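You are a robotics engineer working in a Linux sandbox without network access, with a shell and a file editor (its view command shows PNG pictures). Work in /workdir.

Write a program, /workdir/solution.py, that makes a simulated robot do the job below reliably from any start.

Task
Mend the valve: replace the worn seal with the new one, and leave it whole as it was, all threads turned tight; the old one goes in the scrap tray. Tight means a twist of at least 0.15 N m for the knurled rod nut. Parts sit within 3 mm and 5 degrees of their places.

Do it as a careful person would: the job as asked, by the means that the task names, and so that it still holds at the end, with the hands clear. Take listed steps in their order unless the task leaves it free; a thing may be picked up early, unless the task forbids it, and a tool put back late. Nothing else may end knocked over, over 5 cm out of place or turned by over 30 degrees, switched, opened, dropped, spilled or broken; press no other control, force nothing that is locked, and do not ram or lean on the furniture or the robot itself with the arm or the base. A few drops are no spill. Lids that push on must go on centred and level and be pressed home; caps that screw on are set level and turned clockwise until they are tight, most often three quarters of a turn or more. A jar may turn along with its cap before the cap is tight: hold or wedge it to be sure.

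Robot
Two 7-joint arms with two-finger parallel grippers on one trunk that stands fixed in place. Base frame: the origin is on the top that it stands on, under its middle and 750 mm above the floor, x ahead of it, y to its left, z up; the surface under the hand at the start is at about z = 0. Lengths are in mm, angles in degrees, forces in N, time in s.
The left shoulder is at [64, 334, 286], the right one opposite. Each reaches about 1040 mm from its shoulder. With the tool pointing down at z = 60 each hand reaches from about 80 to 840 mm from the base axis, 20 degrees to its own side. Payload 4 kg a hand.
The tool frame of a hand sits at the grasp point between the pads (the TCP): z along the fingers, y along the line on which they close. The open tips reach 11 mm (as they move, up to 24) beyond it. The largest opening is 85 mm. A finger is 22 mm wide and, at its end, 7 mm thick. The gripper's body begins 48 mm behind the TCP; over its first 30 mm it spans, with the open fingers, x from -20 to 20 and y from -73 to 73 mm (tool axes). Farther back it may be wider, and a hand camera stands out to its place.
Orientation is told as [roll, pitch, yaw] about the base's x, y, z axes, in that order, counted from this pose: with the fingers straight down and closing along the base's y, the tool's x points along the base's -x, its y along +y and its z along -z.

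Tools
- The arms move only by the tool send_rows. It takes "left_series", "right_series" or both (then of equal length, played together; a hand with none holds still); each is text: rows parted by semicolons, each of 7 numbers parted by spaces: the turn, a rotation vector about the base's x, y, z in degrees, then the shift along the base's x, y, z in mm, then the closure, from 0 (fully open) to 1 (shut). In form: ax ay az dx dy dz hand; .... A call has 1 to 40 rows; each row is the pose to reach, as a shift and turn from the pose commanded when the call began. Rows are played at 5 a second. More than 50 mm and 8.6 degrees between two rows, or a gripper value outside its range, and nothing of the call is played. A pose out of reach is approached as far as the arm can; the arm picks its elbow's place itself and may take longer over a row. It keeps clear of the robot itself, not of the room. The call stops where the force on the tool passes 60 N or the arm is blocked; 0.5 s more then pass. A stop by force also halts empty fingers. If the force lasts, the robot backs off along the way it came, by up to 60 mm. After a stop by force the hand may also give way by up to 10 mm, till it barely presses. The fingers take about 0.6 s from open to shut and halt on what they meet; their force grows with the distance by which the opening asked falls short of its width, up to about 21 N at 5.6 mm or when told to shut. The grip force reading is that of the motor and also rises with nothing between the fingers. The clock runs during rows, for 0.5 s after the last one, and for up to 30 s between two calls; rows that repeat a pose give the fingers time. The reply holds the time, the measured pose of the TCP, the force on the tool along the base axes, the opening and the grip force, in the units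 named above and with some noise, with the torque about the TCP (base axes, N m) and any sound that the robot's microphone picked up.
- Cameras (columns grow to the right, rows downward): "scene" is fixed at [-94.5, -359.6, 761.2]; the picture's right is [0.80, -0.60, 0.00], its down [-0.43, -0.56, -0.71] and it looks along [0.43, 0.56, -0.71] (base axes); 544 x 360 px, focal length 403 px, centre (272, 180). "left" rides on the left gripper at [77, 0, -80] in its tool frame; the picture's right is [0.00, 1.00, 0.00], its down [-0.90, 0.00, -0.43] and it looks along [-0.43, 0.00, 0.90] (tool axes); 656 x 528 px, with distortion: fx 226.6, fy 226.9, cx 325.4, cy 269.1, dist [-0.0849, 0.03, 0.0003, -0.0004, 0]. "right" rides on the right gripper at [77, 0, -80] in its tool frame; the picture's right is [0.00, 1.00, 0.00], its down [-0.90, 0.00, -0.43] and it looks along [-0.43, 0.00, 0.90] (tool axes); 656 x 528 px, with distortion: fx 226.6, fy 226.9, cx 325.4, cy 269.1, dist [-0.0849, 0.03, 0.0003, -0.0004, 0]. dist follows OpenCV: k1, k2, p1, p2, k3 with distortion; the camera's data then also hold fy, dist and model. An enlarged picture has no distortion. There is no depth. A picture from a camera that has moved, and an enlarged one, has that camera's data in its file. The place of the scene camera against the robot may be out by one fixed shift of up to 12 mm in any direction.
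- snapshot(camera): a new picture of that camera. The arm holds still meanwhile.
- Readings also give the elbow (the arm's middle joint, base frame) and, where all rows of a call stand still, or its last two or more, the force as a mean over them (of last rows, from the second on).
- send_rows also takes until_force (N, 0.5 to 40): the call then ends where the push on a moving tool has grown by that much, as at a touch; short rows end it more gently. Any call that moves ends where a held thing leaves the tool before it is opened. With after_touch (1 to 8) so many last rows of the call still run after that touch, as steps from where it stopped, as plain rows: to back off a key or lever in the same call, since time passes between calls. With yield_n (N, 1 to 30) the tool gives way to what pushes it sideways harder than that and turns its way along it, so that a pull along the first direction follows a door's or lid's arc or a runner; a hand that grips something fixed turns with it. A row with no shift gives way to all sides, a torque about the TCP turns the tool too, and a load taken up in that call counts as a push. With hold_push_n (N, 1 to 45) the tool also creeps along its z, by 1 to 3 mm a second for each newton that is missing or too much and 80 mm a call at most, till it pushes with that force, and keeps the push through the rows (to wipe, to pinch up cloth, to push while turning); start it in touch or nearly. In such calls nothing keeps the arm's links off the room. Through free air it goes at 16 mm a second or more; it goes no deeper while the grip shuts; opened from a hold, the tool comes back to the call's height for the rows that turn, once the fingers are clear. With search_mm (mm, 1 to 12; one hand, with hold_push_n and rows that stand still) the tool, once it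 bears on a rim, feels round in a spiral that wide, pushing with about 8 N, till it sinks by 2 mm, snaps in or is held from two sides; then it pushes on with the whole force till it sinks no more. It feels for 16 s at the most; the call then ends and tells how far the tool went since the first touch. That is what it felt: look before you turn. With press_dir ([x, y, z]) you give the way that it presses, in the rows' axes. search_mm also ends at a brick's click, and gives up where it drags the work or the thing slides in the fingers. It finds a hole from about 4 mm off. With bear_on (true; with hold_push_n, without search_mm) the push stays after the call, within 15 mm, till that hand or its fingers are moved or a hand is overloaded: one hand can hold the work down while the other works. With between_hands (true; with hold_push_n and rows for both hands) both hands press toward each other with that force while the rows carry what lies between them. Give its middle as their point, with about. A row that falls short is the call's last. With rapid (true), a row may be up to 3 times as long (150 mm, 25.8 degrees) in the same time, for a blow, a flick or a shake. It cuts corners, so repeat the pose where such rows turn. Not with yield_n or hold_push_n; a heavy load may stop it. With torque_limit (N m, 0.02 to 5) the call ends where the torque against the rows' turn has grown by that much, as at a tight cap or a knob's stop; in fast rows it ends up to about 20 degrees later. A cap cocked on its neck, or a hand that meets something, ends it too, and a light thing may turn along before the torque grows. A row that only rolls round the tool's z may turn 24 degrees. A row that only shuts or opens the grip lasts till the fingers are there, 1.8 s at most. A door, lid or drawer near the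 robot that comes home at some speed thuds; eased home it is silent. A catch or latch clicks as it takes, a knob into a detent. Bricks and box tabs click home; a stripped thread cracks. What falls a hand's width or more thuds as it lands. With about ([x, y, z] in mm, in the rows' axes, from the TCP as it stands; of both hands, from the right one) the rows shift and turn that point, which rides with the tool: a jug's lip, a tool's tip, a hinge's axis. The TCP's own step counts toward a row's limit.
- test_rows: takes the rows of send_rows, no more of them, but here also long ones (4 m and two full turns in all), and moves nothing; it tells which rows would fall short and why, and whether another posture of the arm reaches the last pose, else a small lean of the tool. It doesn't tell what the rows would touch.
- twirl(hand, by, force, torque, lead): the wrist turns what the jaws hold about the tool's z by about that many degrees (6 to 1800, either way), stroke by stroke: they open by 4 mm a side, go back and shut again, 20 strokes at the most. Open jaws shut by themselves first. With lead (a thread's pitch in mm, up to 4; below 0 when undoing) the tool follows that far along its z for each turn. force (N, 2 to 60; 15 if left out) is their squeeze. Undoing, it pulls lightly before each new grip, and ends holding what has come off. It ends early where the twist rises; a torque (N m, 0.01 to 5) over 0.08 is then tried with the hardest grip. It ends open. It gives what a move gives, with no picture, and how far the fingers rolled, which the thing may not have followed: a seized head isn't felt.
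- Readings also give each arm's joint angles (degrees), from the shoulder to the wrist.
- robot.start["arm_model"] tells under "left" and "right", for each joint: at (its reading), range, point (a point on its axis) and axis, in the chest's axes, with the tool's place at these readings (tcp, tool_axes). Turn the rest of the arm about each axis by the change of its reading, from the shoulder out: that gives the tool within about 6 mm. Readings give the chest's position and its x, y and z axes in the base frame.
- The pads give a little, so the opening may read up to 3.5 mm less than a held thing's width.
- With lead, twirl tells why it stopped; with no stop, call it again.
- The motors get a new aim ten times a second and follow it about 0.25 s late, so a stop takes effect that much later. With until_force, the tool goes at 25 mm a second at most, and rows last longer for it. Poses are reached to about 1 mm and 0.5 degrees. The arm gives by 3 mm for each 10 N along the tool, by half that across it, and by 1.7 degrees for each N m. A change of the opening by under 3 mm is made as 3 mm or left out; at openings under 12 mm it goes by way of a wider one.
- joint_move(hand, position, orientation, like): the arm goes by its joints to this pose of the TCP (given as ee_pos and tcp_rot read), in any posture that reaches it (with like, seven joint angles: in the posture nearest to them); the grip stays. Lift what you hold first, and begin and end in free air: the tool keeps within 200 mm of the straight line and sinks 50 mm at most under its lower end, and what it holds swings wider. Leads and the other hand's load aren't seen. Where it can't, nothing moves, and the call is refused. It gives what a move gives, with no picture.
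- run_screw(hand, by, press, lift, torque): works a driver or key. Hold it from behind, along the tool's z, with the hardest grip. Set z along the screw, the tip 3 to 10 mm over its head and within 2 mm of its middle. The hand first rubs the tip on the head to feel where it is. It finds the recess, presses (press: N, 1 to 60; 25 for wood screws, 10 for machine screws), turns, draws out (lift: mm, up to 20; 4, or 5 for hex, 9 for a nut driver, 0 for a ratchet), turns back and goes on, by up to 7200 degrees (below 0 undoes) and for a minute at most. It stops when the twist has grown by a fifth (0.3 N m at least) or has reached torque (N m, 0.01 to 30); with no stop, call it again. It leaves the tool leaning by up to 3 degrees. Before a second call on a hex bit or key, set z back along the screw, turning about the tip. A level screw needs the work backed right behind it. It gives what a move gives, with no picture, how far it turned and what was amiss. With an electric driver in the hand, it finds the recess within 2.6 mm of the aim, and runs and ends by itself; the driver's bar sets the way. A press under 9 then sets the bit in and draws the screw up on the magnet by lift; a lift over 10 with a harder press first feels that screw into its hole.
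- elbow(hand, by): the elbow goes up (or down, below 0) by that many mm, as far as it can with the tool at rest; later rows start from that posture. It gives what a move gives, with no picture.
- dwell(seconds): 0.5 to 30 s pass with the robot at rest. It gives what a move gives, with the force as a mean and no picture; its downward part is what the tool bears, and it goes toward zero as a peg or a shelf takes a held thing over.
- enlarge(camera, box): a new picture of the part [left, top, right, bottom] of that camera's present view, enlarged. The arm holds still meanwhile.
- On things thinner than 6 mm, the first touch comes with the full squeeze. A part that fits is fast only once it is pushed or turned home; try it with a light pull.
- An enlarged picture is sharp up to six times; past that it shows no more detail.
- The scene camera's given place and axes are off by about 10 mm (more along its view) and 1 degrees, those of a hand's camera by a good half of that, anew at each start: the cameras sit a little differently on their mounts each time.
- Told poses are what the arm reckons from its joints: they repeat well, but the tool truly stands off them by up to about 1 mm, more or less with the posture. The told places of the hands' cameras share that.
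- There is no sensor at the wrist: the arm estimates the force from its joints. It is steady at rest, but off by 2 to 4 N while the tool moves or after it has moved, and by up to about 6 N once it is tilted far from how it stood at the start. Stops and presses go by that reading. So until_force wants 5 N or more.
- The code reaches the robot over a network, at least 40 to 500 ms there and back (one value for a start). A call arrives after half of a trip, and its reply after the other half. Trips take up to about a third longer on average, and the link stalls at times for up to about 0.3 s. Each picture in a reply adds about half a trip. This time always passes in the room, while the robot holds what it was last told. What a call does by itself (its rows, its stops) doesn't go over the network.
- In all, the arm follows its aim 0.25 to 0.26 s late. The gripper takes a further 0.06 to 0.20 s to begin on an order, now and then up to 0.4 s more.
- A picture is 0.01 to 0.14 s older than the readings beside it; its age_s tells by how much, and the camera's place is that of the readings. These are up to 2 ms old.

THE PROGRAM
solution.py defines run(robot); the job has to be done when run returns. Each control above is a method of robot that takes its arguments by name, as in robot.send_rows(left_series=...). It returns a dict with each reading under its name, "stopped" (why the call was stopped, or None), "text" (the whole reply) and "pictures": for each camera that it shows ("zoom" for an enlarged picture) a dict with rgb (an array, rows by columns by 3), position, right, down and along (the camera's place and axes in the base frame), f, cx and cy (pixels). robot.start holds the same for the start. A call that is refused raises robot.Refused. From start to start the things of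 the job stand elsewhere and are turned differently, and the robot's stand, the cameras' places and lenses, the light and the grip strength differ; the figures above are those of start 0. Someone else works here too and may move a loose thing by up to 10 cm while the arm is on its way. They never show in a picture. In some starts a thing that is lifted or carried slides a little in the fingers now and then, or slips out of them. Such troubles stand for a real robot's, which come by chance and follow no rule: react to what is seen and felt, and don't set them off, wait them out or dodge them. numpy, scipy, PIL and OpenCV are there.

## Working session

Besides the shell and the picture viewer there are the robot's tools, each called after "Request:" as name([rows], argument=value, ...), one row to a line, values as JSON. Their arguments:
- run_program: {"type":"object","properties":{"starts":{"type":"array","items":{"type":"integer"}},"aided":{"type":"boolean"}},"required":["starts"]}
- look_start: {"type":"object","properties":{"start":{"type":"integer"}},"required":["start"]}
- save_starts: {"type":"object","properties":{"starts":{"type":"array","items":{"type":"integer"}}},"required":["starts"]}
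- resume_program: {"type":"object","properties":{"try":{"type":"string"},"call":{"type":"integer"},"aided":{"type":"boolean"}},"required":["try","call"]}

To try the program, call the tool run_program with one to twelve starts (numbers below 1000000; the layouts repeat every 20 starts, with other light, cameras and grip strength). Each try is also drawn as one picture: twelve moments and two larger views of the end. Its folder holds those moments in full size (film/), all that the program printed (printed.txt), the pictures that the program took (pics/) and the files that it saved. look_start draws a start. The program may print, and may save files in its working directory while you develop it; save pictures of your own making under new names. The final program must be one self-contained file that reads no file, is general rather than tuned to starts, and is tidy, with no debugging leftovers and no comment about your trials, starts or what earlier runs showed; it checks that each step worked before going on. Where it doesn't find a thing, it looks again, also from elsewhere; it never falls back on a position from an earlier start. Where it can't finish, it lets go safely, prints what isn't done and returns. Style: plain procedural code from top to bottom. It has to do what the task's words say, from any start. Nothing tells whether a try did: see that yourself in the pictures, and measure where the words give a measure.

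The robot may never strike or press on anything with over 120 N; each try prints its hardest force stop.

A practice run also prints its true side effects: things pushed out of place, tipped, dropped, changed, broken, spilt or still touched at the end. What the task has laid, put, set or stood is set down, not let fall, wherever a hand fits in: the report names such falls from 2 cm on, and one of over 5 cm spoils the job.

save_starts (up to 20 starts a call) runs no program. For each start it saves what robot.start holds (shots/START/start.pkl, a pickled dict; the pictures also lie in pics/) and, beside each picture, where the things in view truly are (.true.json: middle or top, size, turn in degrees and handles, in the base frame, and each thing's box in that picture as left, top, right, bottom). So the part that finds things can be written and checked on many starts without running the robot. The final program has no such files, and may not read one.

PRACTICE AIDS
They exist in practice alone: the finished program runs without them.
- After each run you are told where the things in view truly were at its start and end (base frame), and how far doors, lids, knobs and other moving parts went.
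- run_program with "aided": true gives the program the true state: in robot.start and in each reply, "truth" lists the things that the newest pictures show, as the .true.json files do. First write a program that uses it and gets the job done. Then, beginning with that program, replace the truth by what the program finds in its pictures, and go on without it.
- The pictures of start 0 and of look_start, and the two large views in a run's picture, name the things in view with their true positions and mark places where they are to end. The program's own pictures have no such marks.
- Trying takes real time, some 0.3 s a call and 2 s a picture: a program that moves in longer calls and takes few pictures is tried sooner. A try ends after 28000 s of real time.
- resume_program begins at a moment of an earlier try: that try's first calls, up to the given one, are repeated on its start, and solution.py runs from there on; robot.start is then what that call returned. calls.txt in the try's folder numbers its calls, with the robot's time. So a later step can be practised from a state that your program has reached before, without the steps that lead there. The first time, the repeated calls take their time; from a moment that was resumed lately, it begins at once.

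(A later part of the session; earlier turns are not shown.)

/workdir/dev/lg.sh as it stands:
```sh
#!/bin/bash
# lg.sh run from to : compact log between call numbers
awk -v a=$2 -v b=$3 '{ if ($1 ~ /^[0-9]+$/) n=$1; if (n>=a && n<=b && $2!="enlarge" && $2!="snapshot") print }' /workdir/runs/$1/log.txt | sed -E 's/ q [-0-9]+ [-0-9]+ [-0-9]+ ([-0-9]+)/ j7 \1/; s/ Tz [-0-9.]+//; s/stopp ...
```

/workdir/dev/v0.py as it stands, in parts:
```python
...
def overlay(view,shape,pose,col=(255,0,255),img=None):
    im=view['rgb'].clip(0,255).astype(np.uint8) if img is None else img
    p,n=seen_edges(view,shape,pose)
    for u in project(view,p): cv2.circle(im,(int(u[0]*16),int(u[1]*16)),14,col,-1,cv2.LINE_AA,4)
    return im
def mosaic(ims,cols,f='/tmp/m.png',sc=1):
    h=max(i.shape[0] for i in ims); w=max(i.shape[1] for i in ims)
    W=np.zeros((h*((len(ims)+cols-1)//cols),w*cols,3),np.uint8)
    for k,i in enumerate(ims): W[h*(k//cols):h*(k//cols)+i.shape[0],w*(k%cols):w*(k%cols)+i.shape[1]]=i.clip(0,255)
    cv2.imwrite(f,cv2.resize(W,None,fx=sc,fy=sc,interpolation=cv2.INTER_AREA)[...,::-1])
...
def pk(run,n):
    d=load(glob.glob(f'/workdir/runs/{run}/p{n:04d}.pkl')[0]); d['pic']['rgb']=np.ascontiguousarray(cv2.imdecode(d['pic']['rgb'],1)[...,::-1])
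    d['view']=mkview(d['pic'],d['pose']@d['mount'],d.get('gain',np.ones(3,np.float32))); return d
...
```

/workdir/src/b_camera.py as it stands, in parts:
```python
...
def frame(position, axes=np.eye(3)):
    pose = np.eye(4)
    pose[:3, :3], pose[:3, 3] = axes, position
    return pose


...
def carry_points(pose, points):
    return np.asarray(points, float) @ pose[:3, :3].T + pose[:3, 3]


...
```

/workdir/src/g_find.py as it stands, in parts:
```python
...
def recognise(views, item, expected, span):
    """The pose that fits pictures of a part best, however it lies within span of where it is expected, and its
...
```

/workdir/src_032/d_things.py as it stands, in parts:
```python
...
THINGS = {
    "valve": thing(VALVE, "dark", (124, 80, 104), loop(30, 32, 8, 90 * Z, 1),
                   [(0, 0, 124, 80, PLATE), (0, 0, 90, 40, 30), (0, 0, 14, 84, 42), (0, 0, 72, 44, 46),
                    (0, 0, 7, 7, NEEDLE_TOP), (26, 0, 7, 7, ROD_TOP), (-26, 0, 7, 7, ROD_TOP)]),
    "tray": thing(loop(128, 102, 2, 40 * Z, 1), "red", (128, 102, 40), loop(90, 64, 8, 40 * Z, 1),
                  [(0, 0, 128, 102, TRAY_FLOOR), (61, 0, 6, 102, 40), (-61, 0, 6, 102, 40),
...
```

Request:
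run_program(starts=[361,366,363,321,322,327,328,329])

```text
start 361: the program ran to its end; ended at 1585 s after 729 calls; force stops 0; side effects: none; picture: runs/038_start361/film.png
truly, at the start (base frame, mm): new seal middle [148.0, 147.0, 7.0], turned -136.0 degrees; air barrel middle [240.0, 72.0, 60.0], turned -90.0 degrees; brass piston middle [240.0, 72.0, 76.0], turned -90.0 degrees; end cover middle [240.0, 72.0, 82.0], turned -90.0 degrees; knurled rod nut middle [240.0, 98.0, 97.0], turned -90.0 degrees; knurled rod nut middle [240.0, 46.0, 97.0], turned -90.0 degrees; scrap tray top [240.0, -118.0, 4.0], turned -69.0 degrees; valve leaflet middle [443.0, -46.0, 133.0], turned -91.0 degrees; scrap tray middle [240.0, -118.0, 20.0], turned -69.0 degrees
truly, at the end (base frame, mm): new seal middle [240.0, 72.0, 49.0], turned -61.0 degrees; air barrel middle [240.0, 72.0, 60.0], turned -90.0 degrees; brass piston middle [240.0, 72.0, 76.0], turned -74.0 degrees; end cover middle [240.0, 72.0, 82.0], turned -90.0 degrees; knurled rod nut middle [240.0, 98.0, 97.0], turned 56.0 degrees; knurled rod nut middle [240.0, 46.0, 97.0], turned 101.0 degrees; worn seal middle [242.0, -117.0, 11.0], turned -159.0 degrees; scrap tray top [240.0, -118.0, 4.0], turned -69.0 degrees
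[call 306] Mishap: the piston is not between the fingers.
[call 336] Mishap: the left hand stopped: stopped in row 17 (left hand): the held thing left the tool; the commanded pose is now the measured one.
[call 363] Mishap: the left hand stopped: stopped in row 3 (left hand): the held thing left the tool; the commanded pose is now the measured one.
[call 455] Mishap: the left hand stopped: stopped in row 2 (left hand): the held thing left the tool; the commanded pose is now the measured one.
[call 485] Mishap: the left hand stopped: stopped in row 11 (left hand): the held thing left the tool; the commanded pose is now the measured one.
[call 625] Mishap: the second nut is not where it was.
The valve is mended, its nuts are tight and the worn seal is in the scrap tray.
END calls 729 t 1584.9 main right

start 366: the program ran to its end; ended at 1236 s after 470 calls; force stops 0; side effects: none; picture: runs/038_start366/film.png
truly, at the start (base frame, mm): new seal middle [73.0, 76.0, 7.0], turned 145.0 degrees; air barrel middle [240.0, 122.0, 60.0], turned -90.0 degrees; brass piston middle [240.0, 122.0, 76.0], turned -90.0 degrees; end cover middle [240.0, 122.0, 82.0], turned -90.0 degrees; knurled rod nut middle [240.0, 148.0, 97.0], turned -90.0 degrees; knurled rod nut middle [240.0, 96.0, 97.0], turned -90.0 degrees; scrap tray top [310.0, -95.0, 4.0], turned -59.0 degrees; valve leaflet middle [568.0, 54.0, 133.0], turned -107.0 degrees; scrap tray middle [310.0, -95.0, 20.0], turned -59.0 degrees; parts box middle [690.0, 592.0, 23.0], turned -97.0 degrees
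truly, at the end (base frame, mm): new seal middle [240.0, 122.0, 49.0], turned -170.0 degrees; air barrel middle [240.0, 122.0, 60.0], turned -90.0 degrees; brass piston middle [240.0, 122.0, 76.0], turned -90.0 degrees; end cover middle [240.0, 122.0, 82.0], turned -90.0 degrees; knurled rod nut middle [240.0, 148.0, 97.0], turned -114.0 degrees; knurled rod nut middle [240.0, 96.0, 97.0], turned 121.0 degrees; worn seal middle [312.0, -95.0, 11.0], turned -149.0 degrees; scrap tray top [310.0, -95.0, 4.0], turned -59.0 degrees
The valve is mended, its nuts are tight and the worn seal is in the scrap tray.
END calls 470 t 1236.1 main right

start 363: the program ran to its end; ended at 1438 s after 651 calls; force stops 0; side effects: none; picture: runs/038_start363/film.png
truly, at the start (base frame, mm): new seal middle [75.0, 95.0, 7.0], turned -88.0 degrees; air barrel middle [190.0, 72.0, 60.0], turned -90.0 degrees; brass piston middle [190.0, 72.0, 76.0], turned -90.0 degrees; end cover middle [190.0, 72.0, 82.0], turned -90.0 degrees; knurled rod nut middle [190.0, 98.0, 97.0], turned -90.0 degrees; knurled rod nut middle [190.0, 46.0, 97.0], turned -90.0 degrees; scrap tray top [182.0, -119.0, 4.0], turned -89.0 degrees; valve leaflet middle [463.0, -19.0, 133.0], turned -91.0 degrees; parts box middle [640.0, 542.0, 23.0], turned -97.0 degrees; scrap tray middle [182.0, -119.0, 20.0], turned -89.0 degrees
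truly, at the end (base frame, mm): new seal middle [190.0, 72.0, 49.0], turned -42.0 degrees; air barrel middle [190.0, 72.0, 60.0], turned -89.0 degrees; brass piston middle [190.0, 72.0, 76.0], turned -165.0 degrees; end cover middle [190.0, 72.0, 82.0], turned -90.0 degrees; knurled rod nut middle [190.0, 98.0, 97.0], turned 123.0 degrees; knurled rod nut middle [190.0, 46.0, 97.0], turned 116.0 degrees; worn seal middle [185.0, -119.0, 11.0], turned 2.0 degrees; scrap tray top [182.0, -119.0, 4.0], turned -89.0 degrees; supply carton middle [615.0, -408.0, 55.0], turned -87.0 degrees
[call 431] Mishap: the left hand stopped: stopped in row 5 (left hand): the held thing left the tool; the commanded pose is now the measured one.
[call 462] Mishap: the left hand stopped: stopped in row 6 (left hand): the held thing left the tool; the commanded pose is now the measured one.
[call 493] Mishap: the left hand stopped: stopped in row 5 (left hand): the held thing left the tool; the commanded pose is now the measured one.
[call 524] Mishap: the left hand stopped: stopped in row 5 (left hand): the held thing left the tool; the commanded pose is now the measured one.
The valve is mended, its nuts are tight and the worn seal is in the scrap tray.
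END calls 651 t 1438.3 main left

start 321: the program ran to its end; ended at 1105 s after 483 calls; force stops 0; side effects: none; picture: runs/038_start321/film.png
truly, at the start (base frame, mm): new seal middle [148.0, 147.0, 7.0], turned -136.0 degrees; air barrel middle [240.0, 72.0, 60.0], turned -90.0 degrees; brass piston middle [240.0, 72.0, 76.0], turned -90.0 degrees; end cover middle [240.0, 72.0, 82.0], turned -90.0 degrees; knurled rod nut middle [240.0, 98.0, 97.0], turned -90.0 degrees; knurled rod nut middle [240.0, 46.0, 97.0], turned -90.0 degrees; scrap tray top [240.0, -118.0, 4.0], turned -69.0 degrees; valve leaflet middle [443.0, -46.0, 133.0], turned -91.0 degrees; scrap tray middle [240.0, -118.0, 20.0], turned -69.0 degrees
truly, at the end (base frame, mm): new seal middle [240.0, 72.0, 49.0], turned 29.0 degrees; air barrel middle [240.0, 72.0, 60.0], turned -90.0 degrees; brass piston middle [240.0, 72.0, 76.0], turned -150.0 degrees; end cover middle [240.0, 72.0, 82.0], turned -90.0 degrees; knurled rod nut middle [240.0, 98.0, 97.0], turned -117.0 degrees; knurled rod nut middle [240.0, 46.0, 97.0], turned -109.0 degrees; worn seal middle [243.0, -117.0, 11.0], turned 21.0 degrees; scrap tray top [240.0, -118.0, 4.0], turned -69.0 degrees
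The valve is mended, its nuts are tight and the worn seal is in the scrap tray.
END calls 483 t 1105.2 main left

start 322: the program ran to its end; ended at 1349 s after 528 calls; force stops 0; side effects: none; picture: runs/038_start322/film.png
truly, at the start (base frame, mm): new seal middle [230.0, -244.0, 7.0], turned -143.0 degrees; air barrel middle [380.0, 13.0, 60.0], turned 45.0 degrees; brass piston middle [380.0, 13.0, 76.0], turned 45.0 degrees; end cover middle [380.0, 13.0, 82.0], turned 45.0 degrees; knurled rod nut middle [362.0, -6.0, 97.0], turned 45.0 degrees; knurled rod nut middle [399.0, 31.0, 97.0], turned 45.0 degrees; scrap tray top [581.0, 204.0, 4.0], turned 45.0 degrees; valve leaflet middle [252.0, 208.0, 133.0], turned 43.0 degrees; scrap tray middle [581.0, 204.0, 20.0], turned 45.0 degrees
truly, at the end (base frame, mm): new seal middle [381.0, 13.0, 49.0], turned -81.0 degrees; air barrel middle [381.0, 13.0, 60.0], turned 45.0 degrees; brass piston middle [381.0, 13.0, 76.0], turned 45.0 degrees; end cover middle [381.0, 13.0, 82.0], turned 45.0 degrees; knurled rod nut middle [362.0, -6.0, 97.0], turned -152.0 degrees; knurled rod nut middle [399.0, 31.0, 97.0], turned -112.0 degrees; worn seal middle [583.0, 203.0, 11.0], turned -46.0 degrees; scrap tray top [581.0, 204.0, 4.0], turned 45.0 degrees; supply carton middle [419.0, 653.0, 55.0], turned 48.0 degrees
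[call 271] Mishap: the new seal is not between the fingers.
The valve is mended, its nuts are tight and the worn seal is in the scrap tray.
END calls 528 t 1348.3 main left

start 327: the program ran to its end; ended at 1166 s after 489 calls; force stops 0; side effects: none; picture: runs/038_start327/film.png
truly, at the start (base frame, mm): new seal middle [275.0, 146.0, 7.0], turned 147.0 degrees; air barrel middle [190.0, 72.0, 60.0], turned -90.0 degrees; brass piston middle [190.0, 72.0, 76.0], turned -90.0 degrees; end cover middle [190.0, 72.0, 82.0], turned -90.0 degrees; knurled rod nut middle [190.0, 98.0, 97.0], turned -90.0 degrees; knurled rod nut middle [190.0, 46.0, 97.0], turned -90.0 degrees; scrap tray top [285.0, -161.0, 4.0], turned -74.0 degrees; valve leaflet middle [485.0, -18.0, 133.0], turned -84.0 degrees; scrap tray middle [285.0, -161.0, 20.0], turned -74.0 degrees
truly, at the end (base frame, mm): new seal middle [190.0, 72.0, 49.0], turned 177.0 degrees; air barrel middle [190.0, 72.0, 60.0], turned -90.0 degrees; brass piston middle [190.0, 72.0, 76.0], turned -15.0 degrees; end cover middle [190.0, 72.0, 82.0], turned -90.0 degrees; knurled rod nut middle [190.0, 98.0, 97.0], turned -106.0 degrees; knurled rod nut middle [190.0, 46.0, 97.0], turned -173.0 degrees; worn seal middle [287.0, -160.0, 11.0], turned -164.0 degrees; scrap tray top [285.0, -161.0, 4.0], turned -74.0 degrees; supply carton middle [615.0, -408.0, 55.0], turned -87.0 degrees
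[call 396] Mishap: the second nut is not between the fingers.
The valve is mended, its nuts are tight and the worn seal is in the scrap tray.
END calls 489 t 1166.2 main right

start 328: the program ran to its end; ended at 1024 s after 469 calls; force stops 0; side effects: none; picture: runs/038_start328/film.png
truly, at the start (base frame, mm): new seal middle [303.0, -128.0, 7.0], turned -178.0 degrees; air barrel middle [240.0, -28.0, 60.0], turned -90.0 degrees; brass piston middle [240.0, -28.0, 76.0], turned -90.0 degrees; end cover middle [240.0, -28.0, 82.0], turned -90.0 degrees; knurled rod nut middle [240.0, -2.0, 97.0], turned -90.0 degrees; knurled rod nut middle [240.0, -54.0, 97.0], turned -90.0 degrees; scrap tray top [267.0, -295.0, 4.0], turned -106.0 degrees; valve leaflet middle [509.0, -17.0, 133.0], turned -111.0 degrees; scrap tray middle [267.0, -295.0, 20.0], turned -106.0 degrees
truly, at the end (base frame, mm): new seal middle [240.0, -28.0, 49.0], turned -89.0 degrees; air barrel middle [240.0, -28.0, 60.0], turned -90.0 degrees; brass piston middle [240.0, -28.0, 76.0], turned -90.0 degrees; end cover middle [240.0, -28.0, 82.0], turned -90.0 degrees; knurled rod nut middle [240.0, -2.0, 97.0], turned 138.0 degrees; knurled rod nut middle [240.0, -54.0, 97.0], turned 138.0 degrees; worn seal middle [267.0, -295.0, 11.0], turned -15.0 degrees; scrap tray top [267.0, -295.0, 4.0], turned -106.0 degrees; scrap tray middle [267.0, -295.0, 20.0], turned -106.0 degrees
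The valve is mended, its nuts are tight and the worn seal is in the scrap tray.
END calls 469 t 1024.1 main left

start 329: the program ran to its end; ended at 1164 s after 493 calls; force stops 0; side effects: none; picture: runs/038_start329/film.png
truly, at the start (base frame, mm): new seal middle [127.0, 179.0, 7.0], turned 139.0 degrees; air barrel middle [190.0, 72.0, 60.0], turned -90.0 degrees; brass piston middle [190.0, 72.0, 76.0], turned -90.0 degrees; end cover middle [190.0, 72.0, 82.0], turned -90.0 degrees; knurled rod nut middle [190.0, 98.0, 97.0], turned -90.0 degrees; knurled rod nut middle [190.0, 46.0, 97.0], turned -90.0 degrees; scrap tray top [261.0, -170.0, 4.0], turned -72.0 degrees; valve leaflet middle [505.0, -33.0, 133.0], turned -98.0 degrees; scrap tray middle [261.0, -170.0, 20.0], turned -72.0 degrees; parts box middle [640.0, 542.0, 23.0], turned -97.0 degrees; supply carton middle [615.0, -408.0, 55.0], turned -87.0 degrees
truly, at the end (base frame, mm): new seal middle [190.0, 72.0, 49.0], turned 20.0 degrees; air barrel middle [190.0, 72.0, 60.0], turned -90.0 degrees; brass piston middle [190.0, 72.0, 76.0], turned -90.0 degrees; end cover middle [190.0, 71.0, 82.0], turned -90.0 degrees; knurled rod nut middle [190.0, 98.0, 97.0], turned 179.0 degrees; knurled rod nut middle [190.0, 46.0, 97.0], turned -93.0 degrees; worn seal middle [262.0, -170.0, 11.0], turned 19.0 degrees; scrap tray top [261.0, -170.0, 4.0], turned -72.0 degrees; supply carton middle [615.0, -408.0, 55.0], turned -87.0 degrees
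The valve is mended, its nuts are tight and the worn seal is in the scrap tray.
END calls 493 t 1163.4 main left
```

```bash
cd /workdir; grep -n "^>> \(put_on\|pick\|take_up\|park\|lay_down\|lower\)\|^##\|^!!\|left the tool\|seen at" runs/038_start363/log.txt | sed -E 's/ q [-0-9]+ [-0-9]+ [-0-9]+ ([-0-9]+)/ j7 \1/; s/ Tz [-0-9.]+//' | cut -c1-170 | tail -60
```

```text
31:     seen at 188 76 0 : 193 69 52 tilt 0 s0.93 []
37:     seen at 180 -128 0 : 183 -121 20 tilt 0 s1.00 []
45:     seen at 76 92 0 : 73 87 7 tilt 0 s1.00 []
116:     seen at 183 -121 0 : 182 -119 20 tilt 0 s1.00 []
123:     seen at 73 87 0 : 76 94 7 tilt 0 s1.00 []
209:>> park left
300:>> park left
319:>> park left
337:>> park left
356:>> park left
390:>> put_on new seal
392:>> pick right new seal
411:>> park right
419:>> pick left new seal
438:>> lower_into new seal
453:>> put_on barrel
455:>> pick left barrel
471:>> lower_into barrel
486:>> put_on piston
488:>> pick left piston
504:>> lower_into piston
519:>> put_on cover
521:>> pick left cover
538:>> lower_into cover
553:>> put_on first nut
555:>> pick left first nut
571:>> lower_into first nut
669:431 send l t930 | 189.2 97.1 118.7 | -2.2 -0.9 84.6 F 1.1 0.0 -1.5 w 22.0 24.1 j7 -2 stopped in row 5 (left hand): the held thing left the tool; the commanded pose is
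670:!! MISHAP the left hand stopped: stopped in row 5 (left hand): the held thing left the tool; the commanded pose is now the measured one
678:>> put_on first nut
716:462 send l t1000 | 188.3 95.3 120.2 | -2.8 -0.8 76.2 F 2.6 -1.2 0.5 w 22.0 23.8 j7 1 stopped in row 6 (left hand): the held thing left the tool; the commanded pose is
717:!! MISHAP the left hand stopped: stopped in row 6 (left hand): the held thing left the tool; the commanded pose is now the measured one
725:>> put_on first nut
763:493 send l t1072 | 189.1 96.0 119.5 | -2.3 -0.8 82.7 F 1.4 -0.7 0.3 w 22.0 23.9 j7 -3 stopped in row 5 (left hand): the held thing left the tool; the commanded pose i
764:!! MISHAP the left hand stopped: stopped in row 5 (left hand): the held thing left the tool; the commanded pose is now the measured one
772:>> put_on first nut
810:524 send l t1142 | 188.9 96.6 119.8 | -2.5 -0.9 82.5 F 2.1 -1.6 -1.4 w 22.0 24.4 j7 -4 stopped in row 5 (left hand): the held thing left the tool; the commanded pose 
811:!! MISHAP the left hand stopped: stopped in row 5 (left hand): the held thing left the tool; the commanded pose is now the measured one
819:>> put_on first nut
872:>> put_on second nut
874:>> pick left second nut
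891:>> lower_into second nut
```

```bash
cd /workdir && grep -n "^>> \(put_on\|pick\|take_up\|park\|lay_down\|lower\)\|^##\|^!!\|left the tool\|seen at" runs/038_start361/log.txt | sed -E 's/ q [-0-9]+ [-0-9]+ [-0-9]+ ([-0-9]+)/ j7 \1/; s/ Tz [-0-9.]+//' | cut -c1-170 | tail -90
```

```text
31:     seen at 228 92 0 : 240 76 52 tilt 0 s0.94 []
38:     seen at 232 -116 0 : 241 -113 20 tilt 0 s1.00 []
46:     seen at 144 152 0 : 140 150 7 tilt 0 s1.00 []
115:     seen at 241 -113 0 : 240 -118 20 tilt 0 s1.00 []
120:     seen at 140 150 0 : 149 146 7 tilt 0 s1.00 []
204:>> park right
298:>> park right
317:>> park right
335:>> park right
353:>> park right
387:>> put_on new seal
389:>> pick right new seal
405:>> lower_into new seal
420:>> put_on barrel
422:>> pick right barrel
438:>> lower_into barrel
453:>> put_on piston
455:>> pick right piston
466:!! MISHAP the piston is not between the fingers
487:     seen at 92 -64 0 : 90 -65 14 tilt 0 s0.99 []
488:## SEEN piston 136 -150 14 t0
489:>> take_up piston
500:## TOOK l w29 lean-15
503:>> lay_down left
507:336 send l t710 | 378.7 259.2 177.3 | 0.2 -14.1 106.5 F -0.3 -1.9 -0.3 w 0.0 15.6 j7 31 heard: thud stopped in row 17 (left hand): the held thing left the tool; the c
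508:!! MISHAP the left hand stopped: stopped in row 17 (left hand): the held thing left the tool; the commanded pose is now the measured one
531:     seen at 224 180 0 : 223 183 11 tilt 115 s0.79 []
532:## SEEN piston -111 -17 11 t115
533:>> take_up piston
543:363 send l t773 | 235.1 183.8 33.1 | 0.5 -30.2 -162.2 F 1.4 0.5 4.3 w 13.6 19.3 j7 -29 stopped in row 3 (left hand): the held thing left the tool; the commanded pose 
544:!! MISHAP the left hand stopped: stopped in row 3 (left hand): the held thing left the tool; the commanded pose is now the measured one
567:     seen at 212 180 0 : 210 183 11 tilt 115 s0.87 []
568:## SEEN piston -111 -30 11 t115
569:>> take_up piston
580:## TOOK MISS w12 lean-0
600:     seen at 212 180 0 : 211 181 11 tilt 115 s0.85 []
601:## SEEN piston -110 -29 11 t115
602:>> take_up piston
613:## TOOK l w30 lean-15
616:>> lay_down left
643:     seen at 352 244 0 : 351 242 11 tilt 115 s0.88 []
644:## SEEN piston -171 112 11 t115
645:>> take_up piston
656:## TOOK l w31 lean20
659:>> lay_down left
662:455 send l t984 | 360.6 251.4 76.0 | 0.1 20.1 53.9 F -0.1 0.3 0.6 w 0.0 14.0 j7 130 stopped in row 2 (left hand): the held thing left the tool; the commanded pose is 
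663:!! MISHAP the left hand stopped: stopped in row 2 (left hand): the held thing left the tool; the commanded pose is now the measured one
689:     seen at 424 284 0 : 425 288 15 tilt 0 s0.93 []
690:## SEEN piston -216 186 15 t0
691:>> put_on piston
693:>> pick left piston
709:>> park left
711:485 send l t1045 | 355.7 231.2 161.8 | -0.1 0.2 142.3 F 0.8 1.0 -1.1 w 0.0 16.8 j7 7 heard: thud stopped in row 11 (left hand): the held thing left the tool; the comm
712:!! MISHAP the left hand stopped: stopped in row 11 (left hand): the held thing left the tool; the commanded pose is now the measured one
735:     seen at 396 236 0 : 395 235 14 tilt 0 s0.98 []
736:## SEEN piston -163 156 14 t0
737:>> put_on piston
739:>> pick right piston
757:>> lower_into piston
772:>> put_on cover
774:>> pick right cover
791:>> lower_into cover
806:>> put_on first nut
808:>> pick right first nut
824:>> lower_into first nut
933:>> put_on second nut
935:>> pick right second nut
941:!! MISHAP the second nut is not where it was
962:     seen at 244 192 0 : 246 193 7 tilt 0 s0.99 []
963:## SEEN second nut -121 6 7 t0
964:>> put_on second nut
966:>> pick right second nut
982:>> lower_into second nut
```

```bash
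cd /workdir && bash dev/lg.sh 038_start363 422 440 150; echo ...; bash dev/lg.sh 038_start363 545 575 150; echo ...;  bash dev/lg.sh 038_start363 628 651 150; grep -l "cinch" runs/0[3]*/log.txt | wc -l; grep -A8 ">> cinch" runs/0[23]*/log.txt | grep -c "left the tool"
```

```text
422 l t908 | 190.3 98.4 116.4 | 0.1 -0.2 -120.5 F 1.5 -1.4 0.8 w 30.8 0.1 j7 -124
423 l t910 | 190.5 98.3 116.4 | 0.1 -0.2 -120.5 F 2.3 -1.6 0.9 w 21.6 24.1 j7 -124
424 l t915 | 191.2 97.4 117.2 | 0.0 0.2 -0.8 F -0.2 -1.5 1.7 w 21.6 23.9 j7 65
  fit 190.19 97.86 89.73 y90.1 -> 190.19 97.86 89.98 y90.1 q0.76
  look first nut OK 
426 l t917 | 190.4 98.1 117.0 | 0.0 0.2 -0.3 F 0.1 -2.6 -1.0 w 30.8 0.0 j7 65
>> cinch first nut
427 l t922 | 190.3 98.4 117.4 | 0.2 -0.1 -120.6 F 0.1 -3.0 0.4 w 30.8 0.0 j7 -124
428 l t923 | 190.3 98.4 117.4 | 0.2 -0.1 -120.6 F 0.4 -3.5 0.4 w 21.6 24.3 j7 -124
429 l t925 | 193.3 96.9 115.1 | -2.5 -0.9 -176.3 F -9.4 24.7 6.5 w 22.0 23.5 j7 -78
430 l t928 | 187.6 99.5 115.1 | -2.1 -1.7 120.8 F 30.3 26.6 0.4 w 21.6 23.9 j7 -31
431 l t930 | 189.2 97.1 118.7 | -2.2 -0.9 84.6 F 1.1 0.0 -1.5 w 22.0 24.1 j7 -2 STOP5: the held thing left the tool; the commanded pose is now the mea
!! MISHAP the left hand stopped: STOP5: the held thing left the tool; the commanded pose is now the measured one
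>> recover
>> free_hands
432 l t931 | 189.2 97.1 118.7 | -2.2 -0.9 84.6 F 0.1 0.0 -1.5 w 32.0 0.0 j7 -2
433 l t934 | 188.4 96.8 400.0 | -2.2 -0.9 84.6 F -0.2 -2.5 0.1 w 32.0 0.1 j7 48
434 r t934 | 370.1 -499.9 399.6 | 0.1 -0.2 151.2 F 0.5 0.9 0.6 w 38.0 0.1 j7 -1
435 l t936 | 188.6 97.0 400.0 | -2.2 -0.9 84.6 F -0.2 -2.6 0.1 w 32.0 0.0 j7 48
436 join l t939 | 369.3 500.9 399.6 | 0.0 0.1 -151.2 F 0.7 -2.7 -1.7 w 32.0 0.2 j7 0
>> put_on first nut
437 l t943 | 190.1 97.6 399.4 | -0.1 -0.1 90.1 F 2.1 -1.6 -0.1 w 32.0 0.0 j7 37
438 l t945 | 189.7 98.0 150.0 | 0.0 0.0 90.1 F 0.8 -0.9 1.0 w 32.0 0.0 j7 14
  fit 190.19 97.86 93.00 y90.1 -> 190.19 97.86 89.29 y90.1 q0.93
  look first nut OK 
>> tighten first nut
440 l t946 | 189.9 98.0 150.2 | 0.0 0.0 90.1 F 0.9 -1.0 1.1 w 32.0 0.0 j7 14
...
545 l t1187 | 190.6 97.3 117.7 | 0.0 0.3 -0.8 F 0.9 -2.3 0.8 w 30.8 0.1 j7 62
546 l t1192 | 190.2 98.4 116.8 | 0.1 -0.2 -120.7 F 2.0 -2.8 0.1 w 30.8 0.0 j7 -125
547 l t1194 | 190.3 98.4 116.8 | 0.1 -0.2 -120.7 F 1.8 -2.8 0.5 w 22.0 24.1 j7 -125
548 l t1199 | 190.8 97.3 117.8 | -0.1 0.0 -0.7 F 0.6 -0.6 3.2 w 21.6 23.8 j7 63
  fit 190.19 97.86 89.68 y90.1 -> 190.19 97.86 89.75 y90.1 q0.72
  look first nut OK 
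550 l t1200 | 191.1 97.5 116.9 | -0.1 0.0 -0.7 F 0.9 -1.3 1.0 w 30.8 0.0 j7 63
>> cinch first nut
551 l t1205 | 190.5 97.5 118.5 | 0.0 -0.2 -120.8 F -0.5 -1.0 0.9 w 30.8 0.0 j7 -125
552 l t1207 | 190.1 98.1 118.3 | -0.1 -0.2 -120.8 F -1.0 -0.2 2.5 w 22.0 23.8 j7 -125
553 l t1209 | 193.5 96.8 115.9 | -2.6 -1.1 -176.7 F -9.9 26.1 7.7 w 22.0 23.6 j7 -79
554 l t1211 | 186.4 101.3 115.9 | -2.4 -2.3 120.8 F 25.2 24.0 -0.1 w 22.0 24.2 j7 -32
555 l t1213 | 186.2 94.6 121.6 | -2.9 -0.6 56.3 F 42.6 -11.1 -2.2 w 21.6 24.0 j7 16
556 l t1215 | 189.3 97.5 121.3 | 0.0 0.0 -0.6 F -5.0 0.4 10.0 w 21.6 24.3 j7 62
557 l t1217 | 189.2 97.6 121.3 | 0.0 0.0 -0.6 F -1.5 -1.2 0.8 w 30.8 0.1 j7 62
>> cinch first nut
558 l t1222 | 190.4 98.1 118.1 | 0.1 0.1 -120.6 F -0.2 -2.1 0.2 w 30.8 0.1 j7 -126
559 l t1224 | 190.3 98.2 118.1 | 0.1 0.1 -120.6 F -1.0 -1.6 1.3 w 22.0 23.9 j7 -126
560 l t1226 | 193.6 96.9 115.7 | -2.9 -0.9 -176.5 F -9.6 27.1 6.9 w 22.0 24.3 j7 -80
561 l t1228 | 186.8 100.9 116.1 | -2.2 -2.1 120.6 F 25.9 24.9 0.9 w 21.6 23.6 j7 -33
562 l t1230 | 186.2 94.5 121.8 | -2.7 -0.6 55.9 F 42.4 -12.6 -3.0 w 21.6 23.7 j7 15
563 l t1232 | 189.6 97.4 120.9 | -0.3 0.0 -0.5 F -3.5 -2.3 9.6 w 21.6 23.8 j7 60
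564 l t1234 | 189.6 97.5 120.9 | -0.2 0.0 -0.5 F -0.7 -3.0 0.7 w 30.8 0.1 j7 60
565 l t1235 | 190.4 98.4 150.5 | -0.3 -0.1 -0.5 F 0.8 -2.3 -1.8 w 30.8 0.1 j7 65
  fit 190.19 97.86 90.00 y90.1 -> 190.19 97.86 89.77 y90.1 q0.71
  look first nut OK 
>> put_on second nut
>> start_nut second nut
>> pick left second nut
567 l t1237 | 190.4 98.4 150.4 | -0.2 0.0 -0.5 F 0.8 -2.3 -1.7 w 37.6 0.0 j7 65
568 l t1244 | 279.4 130.3 150.0 | 0.2 -0.2 -131.7 F -0.9 -2.0 1.2 w 37.6 0.0 j7 -100
569 l t1244 | 279.3 130.4 149.9 | 0.1 -0.2 -131.8 F -1.0 -2.1 1.0 w 37.6 0.1 j7 -100
  fit 278.89 130.56 0.00 y78.5 -> 280.94 129.29 0.00 y78.5 q1.00
  look second nut OK 
571 l t1246 | 280.4 129.6 149.9 | 0.1 0.3 -131.2 F -0.8 -1.8 0.9 w 37.6 0.0 j7 -101
572 l t1247 | 281.0 129.4 69.7 | 0.1 0.2 -131.3 F -0.4 -2.5 2.2 w 37.6 0.1 j7 -110
573 l until_=8 t1250 | 280.6 129.7 26.9 | 0.1 0.2 -131.3 F 0.3 -2.4 2.4 w 37.6 0.1 j7 -113
574 l t1251 | 281.1 129.3 27.1 | 0.1 0.2 -131.3 F -0.2 -2.0 2.1 w 22.0 23.0 j7 -113
>> take_hold left second nut
>> check_grip
  fit 280.94 129.29 0.00 y78.5 -> 281.02 129.22 0.27 y78.5 q0.93
  look second nut OK 
  grip 0.21 -0.06 -26.83 y-150.2 t0.2
>> lower_into second nut
...
628 l t1387 | 190.4 46.7 116.3 | 0.1 -0.2 -125.3 F -1.1 -0.7 1.2 w 22.0 23.0 j7 -128
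629 l t1392 | 190.6 45.2 116.8 | -0.1 -0.3 -5.4 F 0.0 -4.6 2.9 w 22.0 24.0 j7 60
  fit 190.31 45.86 89.69 y90.1 -> 190.31 45.86 89.73 y90.1 q0.68
  look second nut OK 
631 l t1394 | 190.5 46.6 115.6 | -0.1 -0.2 -5.4 F -0.5 -2.3 1.2 w 31.1 0.0 j7 60
>> cinch second nut
632 l t1399 | 190.7 46.4 117.4 | 0.0 -0.3 -125.3 F -1.9 -1.4 0.9 w 31.1 0.1 j7 -127
633 l t1400 | 190.5 46.6 117.3 | -0.1 -0.3 -125.3 F -3.1 -0.3 1.4 w 21.6 23.6 j7 -127
634 l t1402 | 194.4 44.6 114.5 | -2.5 -1.0 179.1 F -8.0 26.2 3.3 w 22.0 23.8 j7 -83
635 l t1404 | 189.0 45.3 115.0 | -1.8 -1.3 115.9 F 25.8 21.3 -0.1 w 21.6 24.0 j7 -36
636 l t1406 | 187.5 44.3 119.9 | -2.4 -0.6 51.7 F 37.3 -14.2 -2.8 w 22.0 23.5 j7 12
637 l t1409 | 190.0 45.3 120.1 | 0.1 0.0 -5.0 F -4.5 -0.3 8.2 w 21.6 23.5 j7 60
638 l t1410 | 190.0 45.3 120.1 | 0.1 0.0 -5.0 F -2.0 -1.6 -0.2 w 30.8 0.0 j7 60
>> cinch second nut
639 l t1415 | 190.9 46.4 117.5 | 0.0 -0.2 -125.2 F -0.3 -2.0 0.2 w 30.8 0.1 j7 -129
640 l t1417 | 190.6 46.7 117.6 | 0.0 -0.2 -125.3 F -1.7 -0.9 -0.1 w 22.0 24.0 j7 -129
641 l t1419 | 194.9 44.3 114.7 | -2.5 -0.9 179.3 F -9.1 27.4 3.4 w 22.0 23.8 j7 -83
642 l t1421 | 189.2 44.8 115.0 | -2.0 -1.4 116.0 F 27.3 22.6 0.0 w 22.0 23.5 j7 -37
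643 l t1424 | 187.7 44.5 119.4 | -2.4 -0.7 51.8 F 36.6 -13.0 -1.3 w 22.0 23.8 j7 12
644 l t1426 | 190.2 45.4 120.2 | -0.3 -0.2 -4.7 F -3.0 0.7 9.7 w 21.6 23.8 j7 59
645 l t1427 | 190.2 45.4 120.1 | -0.3 -0.2 -4.7 F -1.2 -0.1 2.2 w 30.8 0.1 j7 59
646 l t1428 | 190.6 46.6 149.4 | 0.2 -0.1 -5.3 F 0.3 0.0 -0.3 w 30.8 0.1 j7 63
  fit 190.31 45.86 90.00 y90.1 -> 190.31 45.86 89.43 y90.1 q0.78
  look second nut OK 
>> free_hands
648 l t1431 | 190.5 46.7 399.8 | -0.1 -0.1 -5.2 F 0.6 -0.4 -0.9 w 30.8 0.0 j7 80
649 r t1432 | 370.1 -499.9 399.5 | 0.1 -0.2 151.2 F 0.3 1.2 0.5 w 38.0 0.0 j7 -1
650 l t1433 | 190.6 46.8 399.7 | 0.0 -0.1 -5.2 F 0.6 -0.4 -1.0 w 30.8 0.0 j7 80
651 join l t1438 | 369.6 500.1 400.0 | 0.2 -0.1 -151.2 F 0.6 -2.5 0.5 w 30.8 0.1 j7 -0
12
8
```

```bash
cd /workdir && grep -A8 ">> cinch" runs/0[23]*/log.txt | grep "left the tool" | grep -v MISHAP | cut -c1-150; cat > dev/took.py <<'E'
import glob,re,sys,collections
C=collections.defaultdict(list)
for f in sorted(glob.glob('/workdir/runs/0[2-9]*/log.txt')):
    run=f.split('/')[-2]
    if int(run[:3])<int(sys.argv[1]): continue
    L=[l for l in open(f).read().split('\n') if l.startswith(('##','!!','>> take_up','>> put_on','>> take_off','>> scrap'))]
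    for i,l in enumerate(L):
        if l.startswith('>> take_up'):
            name=l[11:].split()[-1]; seen=L[i-1].split()[-1]; nxt=L[i+1]
            if nxt.startswith('!!'): res='X:'+nxt[10:][-70:-40]; w=''
            else:
                w=' '.join(nxt.split()[3:]); res='MISS' if 'MISS' in nxt else 'slip' if i+2<len(L) and 'left the tool' in L[i+2] else 'other' if i+2<len(L) and L[i+2].startswith('!!') else 'ok'
            C[name].append((seen,w,res))
for k,v in C.items():
    print(k,collections.Counter(x[2][:4] for x in v))
    if k in sys.argv[2:]: print('   ',sorted(v))
    else: print('   ',[x for x in v if x[2]!='ok'])
E
python3 dev/took.py 21 piston
```

```text
runs/038_start363/log.txt-431 send l t930 | 189.2 97.1 118.7 | -2.2 -0.9 84.6 F 1.1 0.0 -1.5 Tz -0.08 w 22.0 24.1 q 23 -50 32 -2 stopped in row 5 (lef
runs/038_start363/log.txt-462 send l t1000 | 188.3 95.3 120.2 | -2.8 -0.8 76.2 F 2.6 -1.2 0.5 Tz -0.3 w 22.0 23.8 q 20 -56 36 1 stopped in row 6 (left
runs/038_start363/log.txt-493 send l t1072 | 189.1 96.0 119.5 | -2.3 -0.8 82.7 F 1.4 -0.7 0.3 Tz -0.18 w 22.0 23.9 q 21 -54 34 -3 stopped in row 5 (le
runs/038_start363/log.txt-524 send l t1142 | 188.9 96.6 119.8 | -2.5 -0.9 82.5 F 2.1 -1.6 -1.4 Tz -0.1 w 22.0 24.4 q 20 -55 35 -4 stopped in row 5 (le
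nut Counter({'MISS': 42, 'ok': 35, 'slip': 3, 'X:': 2, 'othe': 2})
    [('t0', 'w7 lean0', 'MISS'), ('t0', 'w11 lean-15', 'slip'), ('t0', 'w10 lean-15', 'slip'), ('t0', '', 'X:'), ('t0', '', 'X:'), ('t180', 'w22 lean-30', 'other'), ('t90', 'w0 lean60', 'MISS'), ('t90', 'w0 lean60', 'MISS'), ('t90', 'w0 lean60', 'MISS'), ('t90', 'w0 lean60', 'MISS'), ('t90', 'w0 lean60', 'MISS'), ('t90', 'w0 lean60', 'MISS'), ('t90', 'w0 lean60', 'MISS'), ('t90', 'w0 lean60', 'MISS'), ('t90', 'w0 lean60', 'MISS'), ('t90', 'w0 lean60', 'MISS'), ('t90', 'w0 lean60', 'MISS'), ('t90', 'w0 lean60', 'MISS'), ('t90', 'w0 lean60', 'MISS'), ('t90', 'w0 lean60', 'MISS'), ('t90', 'w0 lean60', 'MISS'), ('t90', 'w0 lean60', 'MISS'), ('t90', 'w0 lean60', 'MISS'), ('t90', 'w0 lean60', 'MISS'), ('t90', 'w0 lean60', 'MISS'), ('t90', 'w0 lean60', 'MISS'), ('t90', 'w0 lean60', 'MISS'), ('t90', 'w0 lean60', 'MISS'), ('t90', 'w0 lean60', 'MISS'), ('t90', 'w0 lean60', 'MISS'), ('t90', 'w0 lean60', 'MISS'), ('t90', 'w0 lean60', 'MISS'), ('t90', 'w0 lean60', 'MISS'), ('t90', 'w0 lean60', 'MISS'), ('t90', 'w0 lean60', 'MISS'), ('t90', 'w0 lean60', 'MISS'), ('t90', 'w0 lean60', 'MISS'), ('t90', 'w0 lean60', 'MISS'), ('t90', 'w0 lean60', 'MISS'), ('t90', 'w0 lean60', 'MISS'), ('t90', 'w0 lean60', 'MISS'), ('t90', 'w0 lean60', 'MISS'), ('t90', 'w0 lean60', 'MISS'), ('t90', 'w0 lean60', 'MISS'), ('t90', 'w0 lean60', 'MISS'), ('t90', 'w0 lean60', 'MISS'), ('t90', 'w0 lean60', 'MISS'), ('t90', 'w14 lean-0', 'other'), ('t90', 'w14 lean20', 'slip')]
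cover Counter({'ok': 9})
    []
barrel Counter({'ok': 21, 'slip': 2})
    [('t0', 'w70 lean0', 'slip'), ('t90', 'w70 lean-0', 'slip')]
seal Counter({'ok': 1, 'othe': 1})
    [('t0', 'w28 lean-0', 'other')]
piston Counter({'ok': 3, 'slip': 2, 'X:e ': 1, 'MISS': 1})
    [('t0', 'w29 lean-15', 'slip'), ('t1', 'w12 lean0', 'ok'), ('t115', '', 'X:e held thing left the tool; th'), ('t115', 'w12 lean-0', 'MISS'), ('t115', 'w30 lean-15', 'ok'), ('t115', 'w31 lean20', 'slip'), ('t13', 'w12 lean-0', 'ok')]
```

```bash
cd /workdir && bash dev/lg.sh 038_start361 328 337 130; echo ...; bash dev/lg.sh 038_start361 359 364 130; echo ...; bash dev/lg.sh 038_start361 384 392 130; echo ...; bash dev/lg.sh 038_start361 410 432 130; echo ...; bash dev/lg.sh 038_start361 448 456 130
```

```text
328 l t693 | 90.4 -71.3 399.6 | 0.0 -15.1 95.9 F 0.9 -1.0 1.4 w 37.5 0.0 j7 -16
329 l t696 | 89.6 -71.1 78.0 | 0.0 -15.1 95.9 F -0.5 -1.0 1.0 w 37.5 0.1 j7 -24
330 l until_=8 t699 | 90.2 -71.1 28.0 | 0.0 -15.1 95.9 F 0.2 0.1 1.7 w 37.5 0.0 j7 -26
331 l t701 | 90.3 -72.0 28.0 | 0.0 -15.1 95.9 F 0.9 -0.3 1.2 w 29.4 20.1 j7 -26
## TOOK l w29 lean-15
>> free_hands
332 l t702 | 90.3 -72.0 28.0 | 0.0 -15.1 95.9 F 0.9 -0.2 1.3 w 29.4 19.9 j7 -26
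>> lay_down left
333 l until_=25 t704 | 90.5 -71.7 47.4 | 0.0 -15.1 95.9 F 0.5 -1.2 -0.1 w 29.4 19.9 j7 -25
334 test every row is in reach
335 l t706 | 90.5 -71.8 177.9 | 0.0 -15.1 95.9 F -0.4 -0.8 -1.0 w 29.4 19.8 j7 -21
336 l t710 | 378.7 259.2 177.3 | 0.2 -14.1 106.5 F -0.3 -1.9 -0.3 w 0.0 15.6 j7 31 heard: thud STOP17: the held thing left the too
!! MISHAP the left hand stopped: STOP17: the held thing left the tool; the commanded pose is now the measured one
>> recover
>> free_hands
337 l t711 | 378.7 259.3 177.3 | 0.2 -14.1 106.5 F 0.1 -2.3 0.9 w 0.0 16.1 j7 31
...
359 l t762 | 370.0 500.3 399.3 | 0.0 0.0 -151.2 F -0.3 -1.3 0.0 w 42.8 0.1 j7 -0
360 l t766 | 233.7 183.6 399.6 | -0.3 -30.0 -161.8 F 0.8 2.2 2.6 w 42.8 0.0 j7 -39
361 l t768 | 233.9 184.8 78.9 | -0.2 -30.1 -161.8 F 0.1 0.7 2.2 w 42.8 0.0 j7 -31
362 l until_=8 t772 | 233.5 184.3 28.5 | -0.2 -30.1 -161.8 F 1.1 1.1 2.2 w 42.8 0.1 j7 -30
363 l t773 | 235.1 183.8 33.1 | 0.5 -30.2 -162.2 F 1.4 0.5 4.3 w 13.6 19.3 j7 -29 STOP3: the held thing left the tool; the command
!! MISHAP the left hand stopped: STOP3: the held thing left the tool; the commanded pose is now the measured one
>> recover
>> free_hands
364 l t775 | 234.8 183.8 31.9 | 0.5 -30.2 -162.2 F -0.1 0.5 1.3 w 23.6 0.1 j7 -29
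...
384 join r t821 | 370.4 -500.5 400.0 | 0.1 0.0 151.1 F 0.0 -0.4 0.3 w 9.9 0.1 j7 0
385 test every row is in reach
386 r t825 | 370.4 -500.4 400.0 | 0.2 0.0 151.2 F 0.0 -0.3 0.2 w 38.1 0.1 j7 0
387 r t831 | 201.7 190.9 399.8 | -0.2 -0.1 -48.0 F -1.2 -0.2 -1.1 w 38.1 0.0 j7 44
388 r t834 | 202.5 190.1 75.4 | -0.2 -0.1 -48.1 F -0.5 -0.9 0.6 w 38.1 0.1 j7 32
389 r until_=8 t837 | 202.6 190.7 25.8 | -0.2 -0.1 -48.1 F -1.1 -0.7 0.5 w 38.1 0.0 j7 30
390 r t839 | 202.5 190.8 26.1 | -0.2 -0.1 -48.1 F -1.6 -0.5 1.4 w 11.5 19.9 j7 30
## TOOK MISS w12 lean-0
>> free_hands
391 r t840 | 202.5 190.8 26.1 | -0.2 -0.1 -48.1 F -1.2 -0.6 0.7 w 21.1 0.1 j7 30
392 l t841 | 369.9 499.8 400.1 | 0.0 -0.1 -151.5 F 0.2 -1.1 0.0 w 23.9 0.1 j7 1
...
410 join r t885 | 369.9 -500.0 399.8 | 0.1 0.0 151.4 F -1.1 -1.7 -0.1 w 21.1 0.1 j7 0
411 test every row is in reach
412 l t889 | 369.9 499.8 400.1 | 0.0 -0.1 -151.2 F 0.4 -0.6 -0.9 w 38.8 0.2 j7 1
413 l t893 | 208.9 179.1 400.1 | -0.3 -15.0 150.2 F 1.5 -0.6 0.7 w 38.8 0.0 j7 -9
414 l t896 | 209.0 178.8 77.6 | 0.1 -15.0 150.2 F 0.1 -0.6 1.3 w 38.8 0.1 j7 -29
415 l until_=8 t900 | 209.7 179.1 27.6 | 0.2 -15.0 150.2 F -0.6 -0.9 0.8 w 38.8 0.0 j7 -33
416 l t901 | 209.7 179.2 27.7 | 0.2 -15.0 150.2 F -0.5 -0.2 1.8 w 30.4 19.7 j7 -33
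## TOOK l w30 lean-15
>> free_hands
417 l t902 | 209.7 179.1 27.7 | 0.2 -15.0 150.2 F -0.5 -0.3 1.7 w 30.4 19.7 j7 -33
>> lay_down left
418 l until_=25 t904 | 209.6 179.3 55.2 | 0.2 -14.9 150.2 F 1.1 -1.2 -1.0 w 30.4 20.4 j7 -31
419 test every row is in reach
420 l t906 | 209.9 178.8 91.2 | 0.2 -15.0 150.2 F 0.1 0.0 -0.7 w 30.4 20.2 j7 -27
421 l t911 | 360.0 250.5 90.4 | 0.0 -30.0 -125.1 F 0.0 0.6 0.1 w 30.4 19.7 j7 -36
422 l t912 | 359.6 250.2 79.5 | 0.0 -30.0 -125.2 F 0.7 2.4 0.1 w 30.4 20.4 j7 -36
423 l until_=8 t914 | 360.0 250.7 41.4 | 0.0 -30.0 -125.1 F 0.4 0.7 0.7 w 30.4 20.2 j7 -35
424 l until_=7 t917 | 360.0 250.3 29.6 | 0.0 -30.0 -125.2 F 0.6 2.3 1.3 w 30.4 19.8 j7 -34 STOP9: the force on the tool changed by
425 l t918 | 360.0 250.3 29.6 | 0.0 -30.0 -125.2 F 0.3 2.0 1.1 w 40.3 0.1 j7 -34
426 l t920 | 359.6 250.7 199.9 | 0.0 -29.9 -125.1 F -0.4 1.2 0.8 w 40.3 0.2 j7 -42
427 l t924 | 360.1 250.0 400.3 | -0.2 -0.1 -146.9 F -0.1 1.2 -0.3 w 40.3 0.0 j7 -48
428 r t925 | 369.9 -500.0 399.8 | 0.1 0.0 151.4 F -1.1 -1.5 -0.1 w 21.1 0.1 j7 0
429 l t926 | 360.2 250.1 400.0 | -0.2 -0.1 -146.9 F -0.1 1.2 -0.4 w 40.3 0.0 j7 -48
430 join l t929 | 370.4 500.5 399.9 | 0.1 0.0 -151.3 F -0.1 -1.7 0.9 w 40.3 0.1 j7 0
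>> find piston
431 r t935 | 319.1 166.4 400.1 | 0.3 0.0 152.3 F -1.5 -0.8 -0.8 w 21.1 0.1 j7 -93
...
448 l t973 | 360.6 251.6 400.2 | 0.1 20.0 53.8 F -0.2 0.3 1.3 w 40.3 0.0 j7 123
449 l t976 | 360.4 251.0 85.8 | 0.2 20.1 53.9 F 0.6 2.7 0.9 w 40.3 0.1 j7 130
450 l until_=8 t979 | 360.5 251.4 35.6 | 0.2 20.1 53.9 F 0.2 0.3 2.4 w 40.3 0.1 j7 131
451 l t980 | 360.6 251.4 35.7 | 0.2 20.1 53.9 F 0.3 0.4 2.8 w 30.7 19.3 j7 131
## TOOK l w31 lean20
>> free_hands
452 l t982 | 360.6 251.4 35.7 | 0.2 20.1 53.9 F 0.5 0.4 2.7 w 30.7 19.8 j7 131
>> lay_down left
453 l until_=25 t983 | 361.3 251.3 41.9 | 0.2 20.1 53.9 F -0.7 0.4 -1.1 w 30.7 19.8 j7 131
454 test every row is in reach
455 l t984 | 360.6 251.4 76.0 | 0.1 20.1 53.9 F -0.1 0.3 0.6 w 0.0 14.0 j7 130 STOP2: the held thing left the tool; the commanded 
!! MISHAP the left hand stopped: STOP2: the held thing left the tool; the commanded pose is now the measured one
>> recover
>> free_hands
456 l t986 | 360.6 251.4 75.9 | 0.2 20.1 53.9 F -0.2 0.3 0.6 w 0.0 13.7 j7 130
```

```bash
cd /workdir && ls runs/038_start361/p03[3-9]*.pkl runs/038_start361/p04[0-4]*.pkl | xargs -n1 basename | tr '\n' ' '; cat > /tmp/a.py <<'E'
exec(open('/workdir/dev/v0.py').read())
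item=THINGS['piston']; ims=[]
L=open('/workdir/runs/038_start361/log.txt').read().split('\n')
pairs=[]
for i,l in enumerate(L):
    if 'seen at' in l and 't115' in L[i+1]:
        ns=[int(x.split()[0]) for x in L[i-8:i] if ' enlarge ' in x][-2:]; pairs.append((ns,np.array([float(v) for v in l.split(':')[1].split()[:2]])))
for ns,p in pairs:
    vs=[pk('038_start361',n)['view'] for n in ns]
    P,s=recognise(vs,item,frame([*p,0]),8)
    print(ns,np.round(P[:3,3],1),np.round(P[:3,2],2),round(s,2),'disc',np.round(carry_points(P,5*Z),1),'low',round(carry_points(P,item.solid[:,0])[:,2].min(),1))
    ims+=[overlay(v,item.solid,P) for v in vs]
mosaic(ims,4,sc=0.55)
E
python3 /tmp/a.py
```

```text
p0344.pkl p0346.pkl p0348.pkl p0350.pkl p0353.pkl p0371.pkl p0373.pkl p0375.pkl p0377.pkl p0380.pkl p0397.pkl p0399.pkl p0401.pkl p0403.pkl p0406.pkl p0432.pkl p0434.pkl p0436.pkl p0438.pkl p0441.pkl [350, 353] [226.1 172.8  15.8] [-0.15  0.63 -0.76] 0.47 disc [225.4 176.   12. ] low -9.5
[377, 380] [217.5 172.4  17.3] [-0.52  0.75 -0.42] 0.85 disc [215.  176.1  15.2] low 0.0
[403, 406] [219.7 171.6  17.3] [-0.62  0.67 -0.42] 0.81 disc [216.6 174.9  15.2] low 0.0
[438, 441] [361.8 250.5  17.3] [-0.71 -0.56 -0.42] 0.84 disc [358.2 247.8  15.2] low 0.0
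```

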